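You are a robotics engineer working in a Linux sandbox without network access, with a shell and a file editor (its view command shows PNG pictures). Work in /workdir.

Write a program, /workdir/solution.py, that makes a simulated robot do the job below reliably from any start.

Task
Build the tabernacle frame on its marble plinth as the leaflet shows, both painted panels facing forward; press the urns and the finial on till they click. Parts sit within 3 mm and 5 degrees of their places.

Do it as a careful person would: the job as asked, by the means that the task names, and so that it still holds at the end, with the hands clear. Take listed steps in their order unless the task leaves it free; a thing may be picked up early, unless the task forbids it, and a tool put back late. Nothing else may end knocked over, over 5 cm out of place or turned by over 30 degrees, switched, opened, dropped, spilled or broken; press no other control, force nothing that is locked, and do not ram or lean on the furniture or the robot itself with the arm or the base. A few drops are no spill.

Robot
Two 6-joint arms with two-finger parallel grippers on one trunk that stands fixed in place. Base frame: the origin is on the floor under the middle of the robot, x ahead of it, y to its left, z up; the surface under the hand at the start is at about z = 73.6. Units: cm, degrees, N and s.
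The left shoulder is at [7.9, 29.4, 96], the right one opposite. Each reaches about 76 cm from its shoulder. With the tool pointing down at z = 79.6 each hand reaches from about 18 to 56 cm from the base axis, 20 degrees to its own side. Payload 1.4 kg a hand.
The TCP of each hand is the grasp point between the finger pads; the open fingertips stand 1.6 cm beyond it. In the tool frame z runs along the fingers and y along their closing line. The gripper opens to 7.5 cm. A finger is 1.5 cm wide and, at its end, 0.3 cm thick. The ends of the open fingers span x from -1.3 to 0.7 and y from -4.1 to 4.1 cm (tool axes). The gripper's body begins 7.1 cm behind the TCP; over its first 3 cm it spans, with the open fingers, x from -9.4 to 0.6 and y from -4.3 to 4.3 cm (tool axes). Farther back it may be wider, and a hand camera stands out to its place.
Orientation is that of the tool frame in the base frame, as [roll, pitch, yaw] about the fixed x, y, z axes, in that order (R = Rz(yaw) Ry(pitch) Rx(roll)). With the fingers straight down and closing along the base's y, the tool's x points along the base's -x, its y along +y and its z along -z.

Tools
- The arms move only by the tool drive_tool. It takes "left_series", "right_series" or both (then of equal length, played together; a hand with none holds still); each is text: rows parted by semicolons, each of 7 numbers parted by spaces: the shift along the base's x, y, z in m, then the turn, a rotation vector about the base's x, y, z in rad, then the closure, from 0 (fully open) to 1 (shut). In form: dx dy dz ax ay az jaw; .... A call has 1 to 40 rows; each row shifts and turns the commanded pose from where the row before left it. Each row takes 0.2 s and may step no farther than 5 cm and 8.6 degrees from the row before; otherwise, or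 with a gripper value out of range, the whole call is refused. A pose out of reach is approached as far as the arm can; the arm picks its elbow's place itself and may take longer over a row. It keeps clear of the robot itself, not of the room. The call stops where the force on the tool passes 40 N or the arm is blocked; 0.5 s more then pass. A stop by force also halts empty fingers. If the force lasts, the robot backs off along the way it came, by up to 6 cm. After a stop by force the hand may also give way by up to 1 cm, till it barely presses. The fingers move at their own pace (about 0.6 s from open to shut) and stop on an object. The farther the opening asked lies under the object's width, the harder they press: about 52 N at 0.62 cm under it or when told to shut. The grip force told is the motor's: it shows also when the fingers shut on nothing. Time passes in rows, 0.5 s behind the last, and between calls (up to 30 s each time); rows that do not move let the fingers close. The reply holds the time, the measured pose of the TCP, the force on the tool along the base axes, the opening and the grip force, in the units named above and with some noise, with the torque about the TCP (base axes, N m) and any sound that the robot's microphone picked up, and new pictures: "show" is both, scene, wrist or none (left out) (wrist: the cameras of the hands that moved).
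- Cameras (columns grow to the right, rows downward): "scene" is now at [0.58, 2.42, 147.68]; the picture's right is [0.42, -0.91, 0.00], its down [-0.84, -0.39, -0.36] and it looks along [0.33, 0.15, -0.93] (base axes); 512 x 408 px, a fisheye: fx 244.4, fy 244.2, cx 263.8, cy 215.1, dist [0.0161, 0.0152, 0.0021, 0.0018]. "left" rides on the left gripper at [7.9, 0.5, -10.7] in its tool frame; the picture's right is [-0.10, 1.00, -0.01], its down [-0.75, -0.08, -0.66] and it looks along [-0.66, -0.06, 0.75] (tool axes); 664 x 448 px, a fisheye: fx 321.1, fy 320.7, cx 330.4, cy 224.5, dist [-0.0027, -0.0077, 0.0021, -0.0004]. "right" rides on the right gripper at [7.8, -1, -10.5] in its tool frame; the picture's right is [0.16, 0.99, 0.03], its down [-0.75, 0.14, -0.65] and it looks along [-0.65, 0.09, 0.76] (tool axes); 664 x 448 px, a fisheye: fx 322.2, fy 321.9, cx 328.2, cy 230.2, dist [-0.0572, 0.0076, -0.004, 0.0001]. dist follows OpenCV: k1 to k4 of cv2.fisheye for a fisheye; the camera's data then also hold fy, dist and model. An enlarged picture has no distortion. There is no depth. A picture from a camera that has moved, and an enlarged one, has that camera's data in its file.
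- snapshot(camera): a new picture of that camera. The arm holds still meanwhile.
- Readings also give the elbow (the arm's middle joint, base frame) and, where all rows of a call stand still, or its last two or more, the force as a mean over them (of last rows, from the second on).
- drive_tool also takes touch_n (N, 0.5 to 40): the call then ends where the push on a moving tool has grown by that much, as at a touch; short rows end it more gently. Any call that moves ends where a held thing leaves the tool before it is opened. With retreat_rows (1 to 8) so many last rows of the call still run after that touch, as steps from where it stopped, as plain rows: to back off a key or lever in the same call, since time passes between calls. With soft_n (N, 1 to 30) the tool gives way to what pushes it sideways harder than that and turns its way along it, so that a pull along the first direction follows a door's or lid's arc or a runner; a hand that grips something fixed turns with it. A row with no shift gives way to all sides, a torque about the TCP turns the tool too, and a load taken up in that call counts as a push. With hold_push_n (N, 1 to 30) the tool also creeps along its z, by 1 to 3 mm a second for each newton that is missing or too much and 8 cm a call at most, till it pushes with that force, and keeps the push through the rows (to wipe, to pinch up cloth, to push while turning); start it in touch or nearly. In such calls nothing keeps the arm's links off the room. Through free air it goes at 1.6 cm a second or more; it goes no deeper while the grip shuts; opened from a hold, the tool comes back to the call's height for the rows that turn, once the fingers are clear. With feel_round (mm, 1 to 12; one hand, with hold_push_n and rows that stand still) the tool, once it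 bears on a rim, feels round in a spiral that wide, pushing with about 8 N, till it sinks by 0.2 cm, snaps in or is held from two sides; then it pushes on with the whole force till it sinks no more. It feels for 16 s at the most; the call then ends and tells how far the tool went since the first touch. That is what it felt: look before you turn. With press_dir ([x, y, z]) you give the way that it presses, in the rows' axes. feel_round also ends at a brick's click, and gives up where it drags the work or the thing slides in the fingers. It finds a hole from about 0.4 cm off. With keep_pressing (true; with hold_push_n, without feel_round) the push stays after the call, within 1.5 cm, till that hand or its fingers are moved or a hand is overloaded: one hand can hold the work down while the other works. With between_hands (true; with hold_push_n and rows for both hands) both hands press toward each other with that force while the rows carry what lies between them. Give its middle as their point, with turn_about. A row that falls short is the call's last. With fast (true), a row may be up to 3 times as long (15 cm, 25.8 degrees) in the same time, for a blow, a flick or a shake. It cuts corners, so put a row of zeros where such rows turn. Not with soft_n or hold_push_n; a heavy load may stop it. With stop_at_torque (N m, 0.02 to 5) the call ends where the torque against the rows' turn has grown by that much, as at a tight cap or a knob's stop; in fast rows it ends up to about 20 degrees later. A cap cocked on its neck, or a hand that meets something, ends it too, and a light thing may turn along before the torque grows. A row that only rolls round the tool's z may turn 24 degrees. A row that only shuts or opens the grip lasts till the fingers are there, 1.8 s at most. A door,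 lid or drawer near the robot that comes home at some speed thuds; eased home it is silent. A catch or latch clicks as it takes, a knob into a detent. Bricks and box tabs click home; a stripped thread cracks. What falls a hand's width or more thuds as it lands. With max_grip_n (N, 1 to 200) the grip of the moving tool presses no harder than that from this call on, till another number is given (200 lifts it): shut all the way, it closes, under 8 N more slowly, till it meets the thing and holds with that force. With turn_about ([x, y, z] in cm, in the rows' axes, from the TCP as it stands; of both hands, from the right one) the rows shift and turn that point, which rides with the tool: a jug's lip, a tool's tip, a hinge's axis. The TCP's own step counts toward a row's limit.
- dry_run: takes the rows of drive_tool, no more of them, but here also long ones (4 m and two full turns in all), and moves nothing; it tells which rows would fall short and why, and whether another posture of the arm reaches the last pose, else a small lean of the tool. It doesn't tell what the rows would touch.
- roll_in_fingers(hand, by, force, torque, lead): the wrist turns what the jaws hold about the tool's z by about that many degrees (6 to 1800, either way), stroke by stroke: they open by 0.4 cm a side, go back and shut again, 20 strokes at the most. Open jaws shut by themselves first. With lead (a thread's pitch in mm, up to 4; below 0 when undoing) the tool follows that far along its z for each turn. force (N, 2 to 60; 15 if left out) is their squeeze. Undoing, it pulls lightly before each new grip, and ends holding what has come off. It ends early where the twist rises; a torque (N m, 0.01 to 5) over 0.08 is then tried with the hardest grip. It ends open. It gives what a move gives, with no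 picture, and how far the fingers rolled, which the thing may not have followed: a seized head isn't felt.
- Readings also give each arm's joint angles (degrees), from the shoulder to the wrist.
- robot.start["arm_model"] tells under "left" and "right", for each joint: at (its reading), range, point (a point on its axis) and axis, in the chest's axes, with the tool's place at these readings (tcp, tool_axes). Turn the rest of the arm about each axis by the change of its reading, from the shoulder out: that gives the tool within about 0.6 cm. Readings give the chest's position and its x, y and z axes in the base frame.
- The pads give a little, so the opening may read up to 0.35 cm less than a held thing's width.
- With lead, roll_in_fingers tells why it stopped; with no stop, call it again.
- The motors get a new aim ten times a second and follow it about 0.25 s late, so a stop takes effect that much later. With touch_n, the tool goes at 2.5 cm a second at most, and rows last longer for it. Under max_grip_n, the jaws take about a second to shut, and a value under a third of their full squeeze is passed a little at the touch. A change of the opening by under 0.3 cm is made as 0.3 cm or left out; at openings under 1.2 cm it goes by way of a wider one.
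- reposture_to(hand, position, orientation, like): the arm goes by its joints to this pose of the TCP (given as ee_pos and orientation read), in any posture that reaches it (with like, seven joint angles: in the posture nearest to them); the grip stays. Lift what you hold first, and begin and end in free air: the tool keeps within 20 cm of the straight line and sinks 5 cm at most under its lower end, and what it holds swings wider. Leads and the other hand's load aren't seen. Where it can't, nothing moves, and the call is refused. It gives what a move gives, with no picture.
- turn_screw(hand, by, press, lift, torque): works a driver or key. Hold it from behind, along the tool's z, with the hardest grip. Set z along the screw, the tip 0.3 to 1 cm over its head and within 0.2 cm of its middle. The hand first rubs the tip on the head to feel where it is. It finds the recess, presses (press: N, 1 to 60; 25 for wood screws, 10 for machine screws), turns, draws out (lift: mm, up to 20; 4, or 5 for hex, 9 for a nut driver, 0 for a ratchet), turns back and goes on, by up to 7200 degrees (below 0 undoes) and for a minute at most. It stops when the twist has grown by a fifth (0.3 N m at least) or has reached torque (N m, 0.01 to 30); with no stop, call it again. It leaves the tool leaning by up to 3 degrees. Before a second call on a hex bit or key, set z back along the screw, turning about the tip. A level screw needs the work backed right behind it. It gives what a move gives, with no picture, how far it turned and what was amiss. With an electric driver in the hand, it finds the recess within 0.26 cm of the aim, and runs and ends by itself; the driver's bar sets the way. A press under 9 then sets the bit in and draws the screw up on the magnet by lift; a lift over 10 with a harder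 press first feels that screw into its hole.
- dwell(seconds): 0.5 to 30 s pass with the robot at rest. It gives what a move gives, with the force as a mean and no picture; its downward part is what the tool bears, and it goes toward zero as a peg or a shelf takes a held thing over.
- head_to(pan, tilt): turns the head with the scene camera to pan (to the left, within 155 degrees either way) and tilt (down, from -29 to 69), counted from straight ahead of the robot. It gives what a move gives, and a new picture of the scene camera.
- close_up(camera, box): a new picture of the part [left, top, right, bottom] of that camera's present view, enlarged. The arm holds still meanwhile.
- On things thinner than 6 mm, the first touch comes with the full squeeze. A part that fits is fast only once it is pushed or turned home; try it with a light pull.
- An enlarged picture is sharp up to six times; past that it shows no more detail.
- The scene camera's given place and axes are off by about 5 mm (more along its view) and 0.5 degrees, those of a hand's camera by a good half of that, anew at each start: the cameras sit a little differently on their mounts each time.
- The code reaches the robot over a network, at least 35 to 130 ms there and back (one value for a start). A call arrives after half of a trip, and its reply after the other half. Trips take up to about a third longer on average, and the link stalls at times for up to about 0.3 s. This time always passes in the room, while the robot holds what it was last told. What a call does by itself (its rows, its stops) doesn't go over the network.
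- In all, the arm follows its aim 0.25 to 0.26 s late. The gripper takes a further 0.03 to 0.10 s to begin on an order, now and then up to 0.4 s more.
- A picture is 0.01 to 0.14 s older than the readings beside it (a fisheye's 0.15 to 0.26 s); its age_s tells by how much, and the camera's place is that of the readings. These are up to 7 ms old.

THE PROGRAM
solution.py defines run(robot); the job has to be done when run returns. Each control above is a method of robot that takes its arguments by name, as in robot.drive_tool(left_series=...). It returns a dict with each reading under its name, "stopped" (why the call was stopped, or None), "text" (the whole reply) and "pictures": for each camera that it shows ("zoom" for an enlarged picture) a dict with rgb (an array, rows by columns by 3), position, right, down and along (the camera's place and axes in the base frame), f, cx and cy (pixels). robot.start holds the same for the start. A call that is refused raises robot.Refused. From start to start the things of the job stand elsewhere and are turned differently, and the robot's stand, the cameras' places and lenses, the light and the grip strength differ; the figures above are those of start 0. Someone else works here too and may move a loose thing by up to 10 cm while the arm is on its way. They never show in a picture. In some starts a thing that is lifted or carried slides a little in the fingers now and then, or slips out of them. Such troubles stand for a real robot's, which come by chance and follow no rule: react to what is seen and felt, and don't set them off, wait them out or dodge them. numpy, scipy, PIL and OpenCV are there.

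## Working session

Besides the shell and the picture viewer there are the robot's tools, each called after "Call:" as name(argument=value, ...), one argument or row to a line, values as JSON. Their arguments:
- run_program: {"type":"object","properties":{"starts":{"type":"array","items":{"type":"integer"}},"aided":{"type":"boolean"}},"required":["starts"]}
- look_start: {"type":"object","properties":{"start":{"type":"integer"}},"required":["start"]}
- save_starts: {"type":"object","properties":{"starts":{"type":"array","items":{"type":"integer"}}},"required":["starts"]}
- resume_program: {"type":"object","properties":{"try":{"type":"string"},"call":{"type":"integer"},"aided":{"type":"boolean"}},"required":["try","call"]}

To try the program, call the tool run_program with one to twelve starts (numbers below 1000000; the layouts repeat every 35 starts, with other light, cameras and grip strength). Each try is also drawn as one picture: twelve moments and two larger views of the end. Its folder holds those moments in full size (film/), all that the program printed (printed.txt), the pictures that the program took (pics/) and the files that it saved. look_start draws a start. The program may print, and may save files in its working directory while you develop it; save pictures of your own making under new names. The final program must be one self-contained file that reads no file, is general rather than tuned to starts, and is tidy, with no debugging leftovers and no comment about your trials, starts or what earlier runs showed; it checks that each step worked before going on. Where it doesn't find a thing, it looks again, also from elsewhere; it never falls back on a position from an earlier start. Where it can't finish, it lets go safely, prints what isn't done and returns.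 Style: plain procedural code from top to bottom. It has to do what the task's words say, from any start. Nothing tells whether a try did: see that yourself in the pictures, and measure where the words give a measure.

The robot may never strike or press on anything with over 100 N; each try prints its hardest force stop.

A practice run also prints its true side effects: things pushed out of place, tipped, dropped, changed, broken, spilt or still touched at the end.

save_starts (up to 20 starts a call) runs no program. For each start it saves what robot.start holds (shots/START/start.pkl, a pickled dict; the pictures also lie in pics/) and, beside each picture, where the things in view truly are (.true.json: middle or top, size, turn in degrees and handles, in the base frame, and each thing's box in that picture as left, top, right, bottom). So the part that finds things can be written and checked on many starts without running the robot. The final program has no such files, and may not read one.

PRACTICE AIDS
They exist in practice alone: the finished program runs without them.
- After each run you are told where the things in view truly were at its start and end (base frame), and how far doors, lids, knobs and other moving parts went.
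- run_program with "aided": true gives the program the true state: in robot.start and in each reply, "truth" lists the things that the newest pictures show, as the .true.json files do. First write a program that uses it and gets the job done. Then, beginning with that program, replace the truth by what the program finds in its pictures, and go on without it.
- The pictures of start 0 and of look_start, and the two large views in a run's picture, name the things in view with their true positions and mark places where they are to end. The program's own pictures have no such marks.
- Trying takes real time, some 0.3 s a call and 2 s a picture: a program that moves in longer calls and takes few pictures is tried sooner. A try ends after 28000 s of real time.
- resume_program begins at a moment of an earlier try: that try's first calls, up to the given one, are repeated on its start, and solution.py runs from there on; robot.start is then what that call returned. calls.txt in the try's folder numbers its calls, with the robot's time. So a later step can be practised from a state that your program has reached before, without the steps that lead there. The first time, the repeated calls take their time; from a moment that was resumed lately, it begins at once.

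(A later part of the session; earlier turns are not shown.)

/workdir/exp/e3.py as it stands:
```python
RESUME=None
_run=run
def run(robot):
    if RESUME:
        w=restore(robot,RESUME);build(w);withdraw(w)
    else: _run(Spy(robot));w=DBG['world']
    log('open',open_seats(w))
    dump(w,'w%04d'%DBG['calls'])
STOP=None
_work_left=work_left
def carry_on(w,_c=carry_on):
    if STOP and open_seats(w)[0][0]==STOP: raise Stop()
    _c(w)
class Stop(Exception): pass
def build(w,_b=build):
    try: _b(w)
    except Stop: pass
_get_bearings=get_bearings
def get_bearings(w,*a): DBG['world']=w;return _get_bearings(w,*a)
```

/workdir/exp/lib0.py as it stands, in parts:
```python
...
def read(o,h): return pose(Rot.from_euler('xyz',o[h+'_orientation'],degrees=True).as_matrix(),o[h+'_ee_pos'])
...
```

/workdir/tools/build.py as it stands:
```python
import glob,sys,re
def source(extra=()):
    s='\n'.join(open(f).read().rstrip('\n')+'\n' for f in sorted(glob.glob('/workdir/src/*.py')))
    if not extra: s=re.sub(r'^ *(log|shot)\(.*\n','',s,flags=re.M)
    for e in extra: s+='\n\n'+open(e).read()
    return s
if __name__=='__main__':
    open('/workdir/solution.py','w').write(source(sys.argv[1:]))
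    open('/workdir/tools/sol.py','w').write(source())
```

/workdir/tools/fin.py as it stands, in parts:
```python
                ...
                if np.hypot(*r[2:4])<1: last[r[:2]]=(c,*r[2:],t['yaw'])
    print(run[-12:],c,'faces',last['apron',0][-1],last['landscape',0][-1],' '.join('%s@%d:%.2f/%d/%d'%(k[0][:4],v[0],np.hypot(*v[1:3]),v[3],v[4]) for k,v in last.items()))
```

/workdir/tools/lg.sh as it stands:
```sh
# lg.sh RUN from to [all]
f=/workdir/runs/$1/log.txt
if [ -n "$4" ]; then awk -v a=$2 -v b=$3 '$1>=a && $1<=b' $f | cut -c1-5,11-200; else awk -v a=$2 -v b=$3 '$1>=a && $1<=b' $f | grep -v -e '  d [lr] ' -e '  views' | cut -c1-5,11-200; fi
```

```bash
cd /workdir; d=$(ls -d runs/052*); cat $d/printed.txt | tail -5; cut -c1-200 $d/log.txt | head -60
```

```text
 560  880s dump press capital
 562  887s       d l F 48 [ 2.84 19.33 -3.43] miss [-0.2  -0.2   0.62] 0.7 [-2. -2.  0.] [-7. 54. 56. 75. 32. 82.] 
 563  888s   look left [-7. 54. 57. 75. 32. 82.] m0.86 d0.14 a0.25
 564  890s       d l F 8 [ 0.18 -3.39 -3.19] miss [-0.    0.4  -0.47] 0.9 [ 3.  2. -0.] [-3. 53. 66. 61. 32. 90.] 
 565  890s       d l F 4 [ 0.   -0.4   0.47] miss [-0.05 -0.09 -0.25] 0.4 [-2. -0. -2.] [-3. 53. 65. 61. 32. 90.] 
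 566  891s       d l F 4 [0.05 0.09 0.25] miss [ 0.06 -0.03  0.14] 0.4 [ 3.  1. -1.] [-3. 53. 65. 61. 32. 90.] 
 567  895s       d l F 3 [0. 0. 0.] miss [-0.01  0.   -0.02] 0.1 [3. 1. 0.] [-3. 53. 65. 61. 32. 90.] 
 568  899s       d l F 4 [ 0.  0. -0.] miss [ 0. -0.  0.] 0.0 [ 3.  1. -0.] [-3. 53. 65. 61. 32. 90.] 
 569  901s       d l F 3 [0. 0. 0.] miss [-0.04 -0.02  0.  ] 0.2 [-1.  0. -1.] [-3. 53. 66. 61. 32. 90.] 
 570  902s       d l F 3 [0. 0. 0.] miss [ 0.05 -0.01  0.02] 0.3 [ 4.  2. -0.] [-3. 53. 66. 61. 32. 90.] 
 571  903s       d l F 12 [-0.03  3.1   3.41] miss [-0.02 -0.32  0.44] 0.5 [-7. -3. -1.] [-6. 53. 56. 75. 32. 84.] 
 572  904s   look left [-6. 53. 56. 75. 32. 84.] m0.87 d0.12 a0.16
 573  905s    seen [0.88 0.12 0.17 0.21] [ 0.05  0.01 -0.  ] [0.19 0.07 1.03] 1 1
 573  905s EXP 1.0337289098554492 [([54.6, 0.8, 91.6], -93.0, 0, [90.8, 92.4]), ([54.4, 15.1, 91.6], -179.0, 0, [90.8, 92.4])] [([54.4, 8.0, 76.2], -89.0, 0, [74.7, 77.7])]
 573  905s dump press capital
 575  910s       d l F 41 [-27.18   5.12  38.92] miss [ 0.21  0.19 -0.26] 0.9 [ 0. -2. -0.] [ 12. -35.  76.  50.  85.   1.] 
 576  914s       d r F 39 [ 26.24  21.1  -39.79] miss [-0.21  0.13  0.6 ] 1.0 [0. 1. 1.] [ 13.  46.  69.  42.  38. 108.] 
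 577  915s   look right [ 13.  46.  69.  42.  38. 107.] m0.80 d0.42 a0.11
 578  916s       d r F 8 [ 0.28  3.31 -3.15] miss [ 0.08 -0.24 -0.06] 0.6 [-3. -1.  1.] [ 16.  50.  70.  33.  38. 114.] 
 579  917s       d r F 4 [-0.08  0.24  0.06] miss [-0.09  0.02 -0.28] 0.4 [ 5.  0. -0.] [ 17.  50.  71.  32.  38. 114.] 
 580  917s       d r F 4 [ 0.09 -0.02  0.28] miss [-0.04  0.02 -0.08] 0.5 [-2. -1. -0.] [ 17.  50.  70.  33.  38. 114.] 
 581  921s       d r F 3 [0. 0. 0.] miss [ 0.07  0.05 -0.09] 0.5 [4. 0. 0.] [ 17.  50.  71.  32.  38. 114.] 
 582  926s       d r F 4 [-0. -0. -0.] miss [0. 0. 0.] 0.0 [3. 0. 0.] [ 17.  50.  71.  32.  38. 114.] 
 583  928s       d r F 3 [0. 0. 0.] miss [0.   0.   0.01] 0.1 [4. 1. 0.] [ 17.  50.  71.  32.  38. 114.] 
 584  929s       d r F 3 [0. 0. 0.] miss [-0.04 -0.03 -0.1 ] 0.5 [-1. -1. -1.] [ 17.  50.  71.  32.  38. 114.] 
 585  930s       d r F 12 [ 0.17 -3.15  3.37] miss [-0.06  0.19 -0.42] 0.3 [ 1.  1. -2.] [ 14.  48.  67.  43.  37. 109.] 
 586  931s   look right [ 14.  48.  67.  43.  37. 109.] m0.81 d0.33 a0.11
 587  932s    seen [0.89 0.02 0.05 0.04] [ 0.07 -0.02 -0.01] [-0.08 -0.02  0.94] 1 1
 587  932s EXP 0.9367723502889987 [([54.6, 0.8, 91.6], -88.0, 0, [90.8, 92.4]), ([54.4, 15.1, 91.6], -179.0, 0, [90.8, 92.4])] [([54.4, 8.0, 76.2], -89.0, 0, [74.7, 77.7])]
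 588  937s       d r F 40 [-26.61 -21.67  39.48] miss [ 0.17 -0.05  0.57] 0.5 [-1.  1.  1.] [ 15. -33.  72.  52.  88.  -0.] 
```

```bash
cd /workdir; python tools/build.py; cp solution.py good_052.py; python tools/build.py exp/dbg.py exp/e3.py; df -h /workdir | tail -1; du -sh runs
```

```text
/dev/vda        252G   17G   65G  21% /
15G	runs
```

Call:
run_program(
  starts=[164,165,169,170,172,173,174],
  aided=true,
)

```text
start 164: the program ran to its end; ended at 1397 s after 703 calls; force stops 0; side effects: none; picture: runs/053_start164/film.png
truly, at the start (base frame, cm): marble plinth middle [46.3, 14.6, 76.2], turned 91.0 degrees; blue pedestal middle [26.9, 8.6, 77.1], turned 162.0 degrees; column base middle [29.4, -16.7, 75.9], turned 10.0 degrees; red column middle [48.5, -11.9, 80.3], turned -147.0 degrees; column capital middle [28.7, 13.2, 75.5], turned 73.0 degrees; blue pedestal middle [30.3, -2.3, 77.1], turned -152.0 degrees; column base middle [63.9, -24.9, 75.9], turned -115.0 degrees; red column middle [50.0, -23.0, 80.3], turned -116.0 degrees; column capital middle [35.8, -26.7, 75.5], turned -33.0 degrees; blue apron panel middle [54.2, 12.7, 76.4], turned 96.0 degrees; gilt sill middle [29.3, 35.4, 75.3], turned 95.0 degrees; landscape panel middle [59.6, -18.2, 81.0], turned 7.0 degrees; blue frieze middle [36.3, 28.5, 76.7], turned 100.0 degrees; gilt cornice middle [42.7, 36.9, 75.6], turned 99.0 degrees; gilt pediment middle [53.3, 42.4, 76.9], turned -69.0 degrees; gilt urn middle [44.1, -36.3, 75.8], turned -56.0 degrees
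truly, at the end (base frame, cm): marble plinth middle [46.3, 14.6, 76.2], turned 91.0 degrees; column base middle [46.1, 21.7, 81.8], turned -129.0 degrees; red column middle [46.1, 21.8, 87.7], turned -122.0 degrees; red column middle [46.4, 7.4, 87.7], turned -111.0 degrees; gilt sill middle [46.3, 14.6, 80.0], turned -89.0 degrees; landscape panel middle [46.3, 14.5, 86.1], turned -89.0 degrees; blue frieze middle [46.3, 14.5, 94.4], turned 91.0 degrees; gilt cornice middle [46.3, 14.5, 95.4], turned 91.0 degrees; gilt pediment middle [46.3, 14.5, 97.7], turned -89.0 degrees; gilt urn middle [46.5, 6.6, 97.2], turned -73.0 degrees; gilt urn middle [46.1, 22.5, 97.2], turned -164.0 degrees; red finial middle [46.3, 14.5, 100.4], turned -178.0 degrees

start 165: the program ran to its end; ended at 1520 s after 797 calls; force stops 0; side effects: none; picture: runs/053_start165/film.png
truly, at the start (base frame, cm): marble plinth middle [49.2, 8.4, 76.7], turned -113.0 degrees; blue pedestal middle [58.8, -19.9, 77.6], turned -9.0 degrees; column base middle [49.6, -35.0, 76.4], turned 53.0 degrees; red column middle [45.6, -18.9, 80.7], turned -49.0 degrees; column capital middle [39.6, 9.2, 75.9], turned 165.0 degrees; blue pedestal middle [38.9, -1.9, 77.6], turned 118.0 degrees; column base middle [29.3, -22.6, 76.4], turned 10.0 degrees; red column middle [46.3, -24.5, 80.7], turned 81.0 degrees; column capital middle [59.5, -33.0, 75.9], turned 161.0 degrees; blue apron panel middle [58.5, 5.6, 76.9], turned 83.0 degrees; gilt sill middle [54.9, 34.2, 75.7], turned -94.0 degrees; landscape panel middle [54.0, -26.6, 81.4], turned -24.0 degrees; blue frieze middle [46.8, 32.8, 77.1], turned 84.0 degrees; gilt cornice middle [36.3, 36.0, 76.0], turned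 71.0 degrees; gilt pediment middle [66.5, 35.1, 77.3], turned -68.0 degrees; gilt urn middle [28.3, -30.2, 76.3], turned -83.0 degrees
truly, at the end (base frame, cm): marble plinth middle [49.2, 8.4, 76.7], turned -113.0 degrees; column base middle [46.4, 1.8, 82.2], turned 99.0 degrees; red column middle [52.0, 14.9, 88.1], turned -26.0 degrees; column base middle [52.0, 14.9, 82.2], turned 86.0 degrees; red column middle [46.4, 1.8, 88.1], turned 124.0 degrees; gilt sill middle [49.2, 8.3, 80.5], turned 67.0 degrees; landscape panel middle [49.2, 8.4, 86.5], turned -114.0 degrees; blue frieze middle [49.2, 8.3, 94.8], turned -113.0 degrees; gilt cornice middle [49.2, 8.4, 95.8], turned 67.0 degrees; gilt pediment middle [49.2, 8.3, 98.0], turned -113.0 degrees; gilt urn middle [52.3, 15.6, 97.6], turned 97.0 degrees; gilt urn middle [46.1, 1.1, 97.6], turned -127.0 degrees; red finial middle [49.2, 8.3, 100.7], turned -113.0 degrees

start 169: the program ran to its end; ended at 1474 s after 740 calls; force stops 0; side effects: none; picture: runs/053_start169/film.png
truly, at the start (base frame, cm): marble plinth middle [37.8, 16.0, 75.7], turned -162.0 degrees; blue pedestal middle [25.6, -29.0, 76.6], turned -89.0 degrees; column base middle [33.0, -16.6, 75.4], turned 32.0 degrees; red column middle [47.5, -11.6, 79.7], turned 105.0 degrees; column capital middle [45.5, -30.0, 75.0], turned 133.0 degrees; blue pedestal middle [39.7, -19.5, 76.6], turned -45.0 degrees; column base middle [28.5, 1.6, 75.4], turned -39.0 degrees; red column middle [44.5, -18.3, 79.7], turned -5.0 degrees; column capital middle [47.8, -34.3, 75.0], turned 159.0 degrees; blue apron panel middle [54.2, 13.2, 75.9], turned 89.0 degrees; gilt sill middle [28.5, 43.7, 74.8],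 turned -103.0 degrees; landscape panel middle [53.5, -16.8, 80.4], turned -22.0 degrees; blue frieze middle [39.8, 41.5, 76.1], turned 102.0 degrees; gilt cornice middle [47.1, 38.2, 75.1], turned 95.0 degrees; gilt pediment middle [53.6, 41.6, 76.3], turned 81.0 degrees; gilt urn middle [42.5, -9.3, 75.3], turned 17.0 degrees
truly, at the end (base frame, cm): marble plinth middle [37.9, 16.1, 75.7], turned -162.0 degrees; column base middle [31.2, 13.9, 81.2], turned 141.0 degrees; red column middle [31.2, 14.0, 87.0], turned 32.0 degrees; gilt sill middle [37.9, 16.1, 79.5], turned -162.0 degrees; blue frieze middle [38.0, 16.1, 93.5], turned -163.0 degrees; gilt cornice middle [38.0, 16.0, 94.5], turned -163.0 degrees; gilt pediment middle [38.0, 16.0, 96.7], turned 17.0 degrees; gilt urn middle [45.4, 18.4, 96.3], turned 154.0 degrees; gilt urn middle [30.5, 13.7, 96.3], turned -146.0 degrees; red finial middle [38.0, 16.0, 99.4], turned -132.0 degrees

start 170: the program ran to its end; ended at 1353 s after 644 calls; force stops 0; side effects: none; picture: runs/053_start170/film.png
truly, at the start (base frame, cm): marble plinth middle [44.0, 1.4, 76.1], turned 96.0 degrees; blue pedestal middle [43.9, -35.7, 77.0], turned 62.0 degrees; column base middle [64.3, -34.3, 75.8], turned 80.0 degrees; red column middle [52.6, -21.6, 80.3], turned -90.0 degrees; column capital middle [35.1, 12.0, 75.3], turned -57.0 degrees; blue pedestal middle [58.7, -16.0, 77.0], turned -127.0 degrees; column base middle [56.3, -36.1, 75.8], turned 104.0 degrees; red column middle [48.3, -31.5, 80.3], turned 10.0 degrees; column capital middle [35.7, -17.7, 75.3], turned -42.0 degrees; blue apron panel middle [57.9, 3.8, 76.3], turned 82.0 degrees; gilt sill middle [56.5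, 30.5, 75.1], turned -80.0 degrees; landscape panel middle [58.2, -27.5, 81.0], turned 127.0 degrees; blue frieze middle [45.5, 33.4, 76.6], turned 100.0 degrees; gilt cornice middle [38.8, 30.2, 75.4], turned 94.0 degrees; gilt pediment middle [67.0, 37.1, 76.8], turned 73.0 degrees; gilt urn middle [36.1, -39.5, 75.7], turned -102.0 degrees
truly, at the end (base frame, cm): marble plinth middle [44.0, 1.3, 76.1], turned 96.0 degrees; column base middle [44.9, -6.0, 81.9], turned 125.0 degrees; red column middle [44.9, -6.1, 88.0], turned -60.0 degrees; blue pedestal middle [43.2, 8.7, 79.0], turned 6.0 degrees; column base middle [43.2, 8.6, 81.9], turned 20.0 degrees; red column middle [43.2, 8.6, 88.0], turned 62.0 degrees; column capital middle [43.2, 8.6, 92.1], turned -83.0 degrees; gilt sill middle [44.1, 1.3, 80.1], turned -84.0 degrees; landscape panel middle [44.1, 1.2, 86.3], turned -84.0 degrees; blue frieze middle [44.0, 1.2, 94.9], turned 97.0 degrees; gilt cornice middle [44.0, 1.2, 95.9], turned 97.0 degrees; gilt pediment middle [44.1, 1.2, 98.2], turned -83.0 degrees; gilt urn middle [45.0, -6.9, 97.8], turned -98.0 degrees; gilt urn middle [43.0, 9.4, 97.8], turned -143.0 degrees; red finial middle [44.1, 1.2, 101.0], turned -143.0 degrees

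start 172: the program ran to its end; ended at 1048 s after 587 calls; force stops 0; side effects: none; picture: runs/053_start172/film.png
truly, at the start (base frame, cm): marble plinth middle [46.8, -5.0, 76.5], turned -87.0 degrees; blue pedestal middle [34.3, -46.4, 77.4], turned 100.0 degrees; column base middle [37.4, -21.9, 76.2], turned 120.0 degrees; red column middle [45.7, -31.3, 80.5], turned 86.0 degrees; column capital middle [28.6, -29.9, 75.8], turned 98.0 degrees; blue pedestal middle [52.9, -42.7, 77.4], turned -44.0 degrees; column base middle [37.2, -1.8, 76.2], turned 160.0 degrees; red column middle [44.1, -38.3, 80.5], turned -140.0 degrees; column capital middle [54.9, -19.6, 75.8], turned 94.0 degrees; blue apron panel middle [54.3, -2.4, 76.7], turned 74.0 degrees; gilt sill middle [32.1, 7.8, 75.6], turned -99.0 degrees; landscape panel middle [52.8, -36.7, 81.2], turned 156.0 degrees; blue frieze middle [37.5, 32.4, 76.9], turned -117.0 degrees; gilt cornice middle [50.6, 31.8, 75.9], turned -148.0 degrees; gilt pediment middle [61.2, 27.0, 77.1], turned -90.0 degrees; gilt urn middle [32.5, -8.1, 76.1], turned -124.0 degrees
truly, at the end (base frame, cm): marble plinth middle [46.8, -5.0, 76.5], turned -87.0 degrees; blue pedestal middle [46.5, 2.0, 79.2], turned -87.0 degrees; column base middle [47.1, -12.1, 82.0], turned -118.0 degrees; red column middle [47.1, -12.1, 87.8], turned 133.0 degrees; column capital middle [46.6, 2.0, 91.7], turned 92.0 degrees; blue pedestal middle [47.1, -12.0, 79.2], turned 3.0 degrees; column base middle [46.5, 2.0, 82.0], turned -156.0 degrees; red column middle [46.5, 2.0, 87.8], turned -133.0 degrees; column capital middle [47.1, -12.1, 91.7], turned -178.0 degrees; gilt sill middle [46.8, -5.1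, 80.3], turned -87.0 degrees; landscape panel middle [46.8, -5.1, 86.2], turned -87.0 degrees; blue frieze middle [46.8, -5.1, 94.3], turned 92.0 degrees; gilt cornice middle [46.8, -5.1, 95.3], turned 92.0 degrees; gilt pediment middle [64.8, 26.4, 76.1], turned -90.0 degrees; gilt urn middle [32.5, -8.1, 76.1], turned -124.0 degrees; gilt urn middle [29.0, -23.5, 76.1], turned -39.0 degrees

start 173: the program ran to its end; ended at 1428 s after 710 calls; force stops 0; side effects: none; picture: runs/053_start173/film.png
truly, at the start (base frame, cm): marble plinth middle [52.9, 8.4, 76.5], turned -93.0 degrees; blue pedestal middle [36.4, -23.2, 77.4], turned 53.0 degrees; column base middle [37.6, 0.7, 76.1], turned 8.0 degrees; red column middle [49.6, -15.5, 80.6], turned 127.0 degrees; column capital middle [44.6, -39.7, 75.7], turned -130.0 degrees; blue pedestal middle [30.6, -14.9, 77.4], turned -42.0 degrees; column base middle [32.2, -3.5, 76.1], turned -112.0 degrees; red column middle [51.8, -25.4, 80.6], turned -116.0 degrees; column capital middle [35.5, 20.0, 75.7], turned 167.0 degrees; blue apron panel middle [59.3, 9.8, 76.7], turned 89.0 degrees; gilt sill middle [54.5, 42.8, 75.5], turned 67.0 degrees; landscape panel middle [60.4, -23.0, 81.3], turned -172.0 degrees; blue frieze middle [43.7, 37.5, 76.9], turned 79.0 degrees; gilt cornice middle [35.1, 40.4, 75.8], turned -87.0 degrees; gilt pediment middle [68.2, 40.8, 77.1], turned 107.0 degrees; gilt urn middle [58.4, -5.0, 76.1], turned 127.0 degrees
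truly, at the end (base frame, cm): marble plinth middle [52.9, 8.4, 76.5], turned -93.0 degrees; column base middle [52.5, 1.2, 82.2], turned 12.0 degrees; red column middle [53.4, 15.8, 88.2], turned 151.0 degrees; blue pedestal middle [53.3, 15.8, 79.3], turned -3.0 degrees; column base middle [53.4, 15.8, 82.2], turned -94.0 degrees; red column middle [52.5, 1.2, 88.2], turned -110.0 degrees; column capital middle [53.4, 15.8, 92.2], turned -93.0 degrees; gilt sill middle [53.0, 8.5, 80.4], turned -93.0 degrees; landscape panel middle [53.0, 8.6, 86.6], turned -93.0 degrees; blue frieze middle [53.0, 8.5, 95.0], turned 87.0 degrees; gilt cornice middle [53.0, 8.5, 96.0], turned 87.0 degrees; gilt pediment middle [53.0, 8.4, 98.3], turned 87.0 degrees; gilt urn middle [52.5, 0.5, 97.9], turned -139.0 degrees; gilt urn middle [53.4, 16.6, 97.9], turned 164.0 degrees; red finial middle [53.0, 8.4, 101.1], turned 118.0 degrees

start 174: the program ran to its end; ended at 1265 s after 604 calls; force stops 0; side effects: none; picture: runs/053_start174/film.png
truly, at the start (base frame, cm): marble plinth middle [37.3, 15.5, 75.4], turned 110.0 degrees; blue pedestal middle [43.3, -2.5, 76.3], turned 139.0 degrees; column base middle [35.3, -8.8, 75.1], turned -104.0 degrees; red column middle [42.9, -12.8, 79.5], turned -50.0 degrees; column capital middle [27.3, -14.0, 74.7], turned 120.0 degrees; blue pedestal middle [47.5, -24.9, 76.3], turned 162.0 degrees; column base middle [35.4, -27.9, 75.1], turned -89.0 degrees; red column middle [44.9, -16.5, 79.5], turned 110.0 degrees; blue apron panel middle [44.9, 16.4, 75.6], turned 103.0 degrees; gilt sill middle [20.6, 40.7, 74.5], turned 103.0 degrees; landscape panel middle [50.7, -14.5, 80.1], turned -21.0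 degrees; blue frieze middle [28.7, 43.0, 75.8], turned 91.0 degrees; gilt cornice middle [39.3, 41.8, 74.8], turned -71.0 degrees; gilt pediment middle [49.6, 46.4, 76.0], turned 61.0 degrees; gilt urn middle [25.5, -4.1, 75.0], turned 120.0 degrees; gilt urn middle [46.0, -7.0, 75.0], turned -66.0 degrees
truly, at the end (base frame, cm): marble plinth middle [37.3, 15.5, 75.4], turned 110.0 degrees; column base middle [34.8, 22.2, 81.0], turned -168.0 degrees; red column middle [34.8, 22.2, 86.8], turned -46.0 degrees; red column middle [39.8, 8.8, 86.8], turned 113.0 degrees; gilt sill middle [37.3, 15.4, 79.2], turned 110.0 degrees; landscape panel middle [37.3, 15.5, 85.2], turned -70.0 degrees; blue frieze middle [37.3, 15.5, 93.5], turned -69.0 degrees; gilt cornice middle [37.4, 15.5, 94.5], turned -70.0 degrees; gilt pediment middle [37.4, 15.5, 96.7], turned -70.0 degrees; gilt urn middle [34.6, 22.8, 96.3], turned -130.0 degrees; gilt urn middle [40.1, 8.1, 96.3], turned -40.0 degrees; red finial middle [37.4, 15.5, 99.4], turned -131.0 degrees
```

```bash
cd /workdir; python tools/sum.py 053 | cut -c1-420 | grep -v END; python - <<'E'
s=open('tools/fin.py').read()
s=s.replace("for k,v in last.items()))","for k,v in last.items() if np.hypot(*v[1:3])>.2 or abs(v[3])>1 or v[4] or v[0]!=c),len(last))")
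open('tools/fin.py','w').write(s)
E
python tools/fin.py 053
```

```text
053_start164: {12 miss } apron/l pedes/l pedes/l~ sill/l base/l(172 m0.87 s0.3) base/r colum/l colum/r~~ +lands/r lands/l(327 m0.92 s0.3)** capit/l capit/r friez/l(436 m0.92 s0.4)(442 m0.92 s0.5) corni/l pedim/l(501 m0.97 s1.4) +finia/r finia/r <577 snap> P12 +urn/r urn/l <644 snap> P15 urn/r <688 snap> P12 {703 miss }
   [703 The frame is built.] 
053_start165: {12 miss } +finia/l +apron/r apron/l pedes/l~ pedes/rp sill/l base/l base/r~ colum/l colum/r +lands/r lands/r capit/l* capit/r +friez/l {472 miss } +friez/l friez/r corni/r pedim/lp finia/l
   [634 Setback: the grip on the finial no longer suits its seat] {657 miss } finia/r <698 snap> P15 urn/l <743 snap> P12 urn/r <782 snap> P12 {797 miss }
   [797 The frame is built.] 
053_start169: {12 miss } apron/l pedes/l pedes/rp~*~*~ sill/l base/l base/r colum/l colum/r +lands/r lands/l +capit/r capit/l capit/r friez/l corni/l pedim/l finia/r** <583 snap> P18 urn/l <623 snap> P18 +urn/r urn/l~*~*~* <725 snap> P15 {740 miss }
   [740 The frame is built.] 
053_start170: {12 miss } +apron/r apron/r pedes/r~~ pedes/r sill/l base/r base/r colum/r colum/r lands/r capit/l capit/r friez/l corni/l pedim/l finia/r <551 snap> P15 urn/r <589 snap> P9 urn/r <629 snap> P18 {644 miss }
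   [644 The frame is built.] 
053_start172: {12 miss } +apron/r apron/l~ +finia/l pedes/r(140 m0.94 s0.3)~ pedes/rp sill/r base/l base/r colum/r colum/r lands/r capit/l* capit/r* friez/l corni/l pedim/lp
   [491 Setback: the fingers missed the pediment] {506 miss }
   [506 Setback: no hand can bring the pediment to its seat] {515 miss }
   [515 Setback: no hand can bring the pediment to its seat] {524 miss }
   [524 Setback: no hand can bring the pediment to its seat] {533 miss }
   [533 Setback: no hand can bring the pediment to its seat] {542 miss }
   [542 Setback: no hand can bring the pediment to its seat] {551 miss }
   [551 Setback: no hand can bring the pediment to its seat] {560 miss }
   [560 Setback: no hand can bring the pediment to its seat] {569 miss }
   [569 Setback: no hand can bring the pediment to its seat] {578 miss }
   [578 Setback: no hand can bring the pediment to its seat] {587 miss }
   [587 Setback: no hand can bring the pediment to its seat]
   [587 Not done: the pediment is not in place; the finial is not in place; the urn is not in place; the urn is not] 
053_start173: {12 miss } +apron/l(60 m0.98 s0.3) apron/l pedes/l pedes/r sill/l~ base/l base/l colum/l colum/r** lands/r* capit/l capit/r friez/lp +corni/l corni/lp pedim/lp +finia/r finia/l {559 miss } finia/l <592 snap> P9 urn/r <631 snap> P15 +urn/r urn/r <695 snap> P18 {710 miss }
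   [710 The frame is built.] 
053_start174: {12 miss } apron/l~ pedes/l pedes/r sill/l base/l(168 m0.89 s0.3) base/r~*~*~ colum/l colum/r lands/l capit/l capit/r friez/l corni/l pedim/l finia/l <505 snap> P12 urn/r <548 snap> P12 urn/r <589 snap> P9 {604 miss }
   [604 The frame is built.] 
053_start164 703 faces -89.0 -89.0 capi@703:0.09/-2/0 15
053_start165 797 faces -114.0 -114.0  15
053_start169 740 faces -162.0 -163.0  15
053_start170 644 faces -83.0 -84.0  15
053_start172 587 faces -88.0 -87.0  13
053_start173 710 faces -93.0 -93.0 land@710:0.22/0/0 capi@710:0.09/-2/0 15
053_start174 604 faces -70.0 -70.0  15
```

```bash
cd /workdir; wc -l src/*.py; cd tools; bash lg.sh 053_start172 470 510 all | cut -c1-260
```

```text
    16 src/00_head.py
    61 src/10_geom.py
   113 src/20_shapes.py
   124 src/25_kit.py
   210 src/30_camera.py
    98 src/40_fit.py
   229 src/50_find.py
   160 src/60_arm.py
    68 src/62_body.py
   255 src/65_move.py
   166 src/70_look.py
   300 src/80_plan.py
   168 src/82_stock.py
   361 src/85_skill.py
   113 src/90_run.py
  2442 total
 470        d l F 13 [-0.63 -0.36 -1.25] miss [-0.22  0.   -0.44] 0.9 [-1.  1. -2.] [ 33.  41.  52.  56.  56. -47.] 
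 471    look left [ 33.  41.  52.  56.  56. -47.] m0.55 d0.00 a0.00
 472    views [array([  0.99, 225.61]), array([  0.97, 161.1 ])] [0.97 0.93] 2
 472    held cornice m0.98 [ 0. -0.  0.] [ 0. -0.  0.] w 5.11
 473        d l F 13 [ 0.27  0.01 -0.03] miss [ 0.05  0.05 -0.01] 0.1 [ 4. -2.  1.] [ 33.  41.  53.  55.  56. -47.] 
 474    look left [ 33.  41.  53.  55.  56. -47.] m0.55 d0.00 a0.00
 475    views [array([  0.98, 224.61]), array([  0.96, 159.5 ])] [0.96 0.93] 2
 475    held cornice m0.97 [-0.  0. -0.] [-0.  0. -0.] w 5.11
 475      hov [0. 0. 0.] [0.07 0.02 0.01] [-0.2  0.2 -0. ] sight -90
 476        d l T 8 [ 0.   -0.08 -1.23] miss [-0.   -0.05  0.11] 0.2 [ 2. -0.  0.] [ 33.  40.  57.  52.  56. -47.] 
 476      low 0.98 [ 0.07 -0.03  1.09] [-0.2 -0.  -0. ] [ 2. -0.  0.]
 477        d l T 6 [-0.   -0.01 -0.69] miss [-0.02 -0.01  0.09] 0.2 [ 4. -3.  2.] [ 33.  40.  59.  50.  56. -47.] 
 477      low 0.29 [0.05 0.01 0.37] [-0.2 -0.  -0. ] [ 4. -3.  2.]
 478        d l T 6 [-0.   -0.01 -0.69] miss [ 0.01 -0.04  0.37] 0.4 [ 7. -3.  3.] [ 33.  40.  60.  49.  56. -47.] 
 478      low -0.40 [ 0.09 -0.03 -0.04] [-0.3 -0.2 -0.1] [ 7. -3.  3.]
 479        d l F 4 [ 0.01 -0.04  0.37] miss [-0.01 -0.03  0.03] 0.2 [ 6. -3.  2.] [ 33.  40.  60.  49.  56. -47.] 
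 480        d l F 3 [0. 0. 0.] miss [-0.04 -0.09  0.17] 0.3 [ 1. -1. -0.] [ 33.  40.  60.  49.  56. -47.] 
 481        d l F 3 [0. 0. 0.] miss [ 0.   -0.01  0.  ] 0.1 [ 0.  0. -1.] [ 33.  40.  60.  49.  56. -47.] 
 482        d l F 12 [-0.06  2.64  3.74] miss [-0.01 -0.11 -0.14] 0.4 [-1. -0. -2.] [ 31.  37.  56.  57.  55. -50.] 
 483    look left [ 31.  37.  56.  57.  55. -50.] m0.86 d0.08 a0.21
 484     seen [ 0.86 -0.05  0.64  0.27] [ 0.01 -0.05 -0.03] [-0.1   0.49 -0.14] 1 1
 484  dump pediment
 484  == pediment 22 left True w0.8 tilt 40 40
 485        d l F 28 [ 11.21  31.08 -16.62] miss [ 0.13 -0.12  0.96] 1.4 [ 1. -0.  1.] [ -2.  37.  92.  13.  72. -28.] 
 486    look left [ -2.  38.  92.  13.  72. -28.] m0.78 d0.10 a0.05
 487        d l F 4 [-0.2   0.19 -0.95] miss [-0.1   0.07 -0.35] 0.6 [-5. -1.  0.] [ -2.  39.  91.  14.  72. -28.] 
 488        d l F 7 [ 2.38 -1.46 -2.76] miss [-0.14  0.16  0.02] 0.6 [-6.  0.  1.] [ -1.  46.  86.  12.  73. -27.] 
 489    look left [ -1.  46.  86.  12.  73. -27.] m0.83 d0.10 a0.12
 490        d l F 4 [ 0.39 -0.48 -0.32] miss [0.03 0.01 0.13] 0.4 [-1.  0.  1.] [  0.  47.  86.  11.  73. -26.] 
 491        d l F 3 [0. 0. 0.] miss [0.19 0.25 0.2 ] 0.6 [-3.  0.  1.] [ -0.  47.  85.  10.  73. -27.] 
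 491  >> Setback: the fingers missed the pediment
 492        d l F 4 [-0.  0. -0.] miss [ 0. -0.  0.] 0.0 [-2.  0.  1.] [ -0.  47.  85.  10.  73. -27.] 
 493        d l F 4 [-0.  0. -0.] miss [ 0. -0.  0.] 0.0 [-2.  0.  1.] [ -0.  47.  85.  10.  73. -27.] 
 494        d l F 3 [0. 0. 0.] miss [-0.01 -0.19 -0.01] 0.2 [-3.  0.  1.] [  0.  47.  85.  11.  73. -27.] 
 495        d l F 3 [0. 0. 0.] miss [ 0.   -0.02  0.  ] 0.0 [-3.  0.  0.] [  0.  47.  85.  11.  73. -27.] 
 496        d l F 12 [-1.98  1.18  3.94] miss [ 0.11 -0.2  -0.68] 0.4 [ 5.  0. -1.] [ -1.  40.  89.  14.  73. -27.] 
 497        d l F 26 [-31.77  -4.09  51.86] miss [-0.07  0.13  0.32] 0.5 [-1. -2. -3.] [ 14. -35.  74.  51.  88.  -0.] 
 506    find ['pediment'] [('pediment', 0.9, 90)] missing []
 506  dump pediment
 506  >> Setback: no hand can bring the pediment to its seat
```

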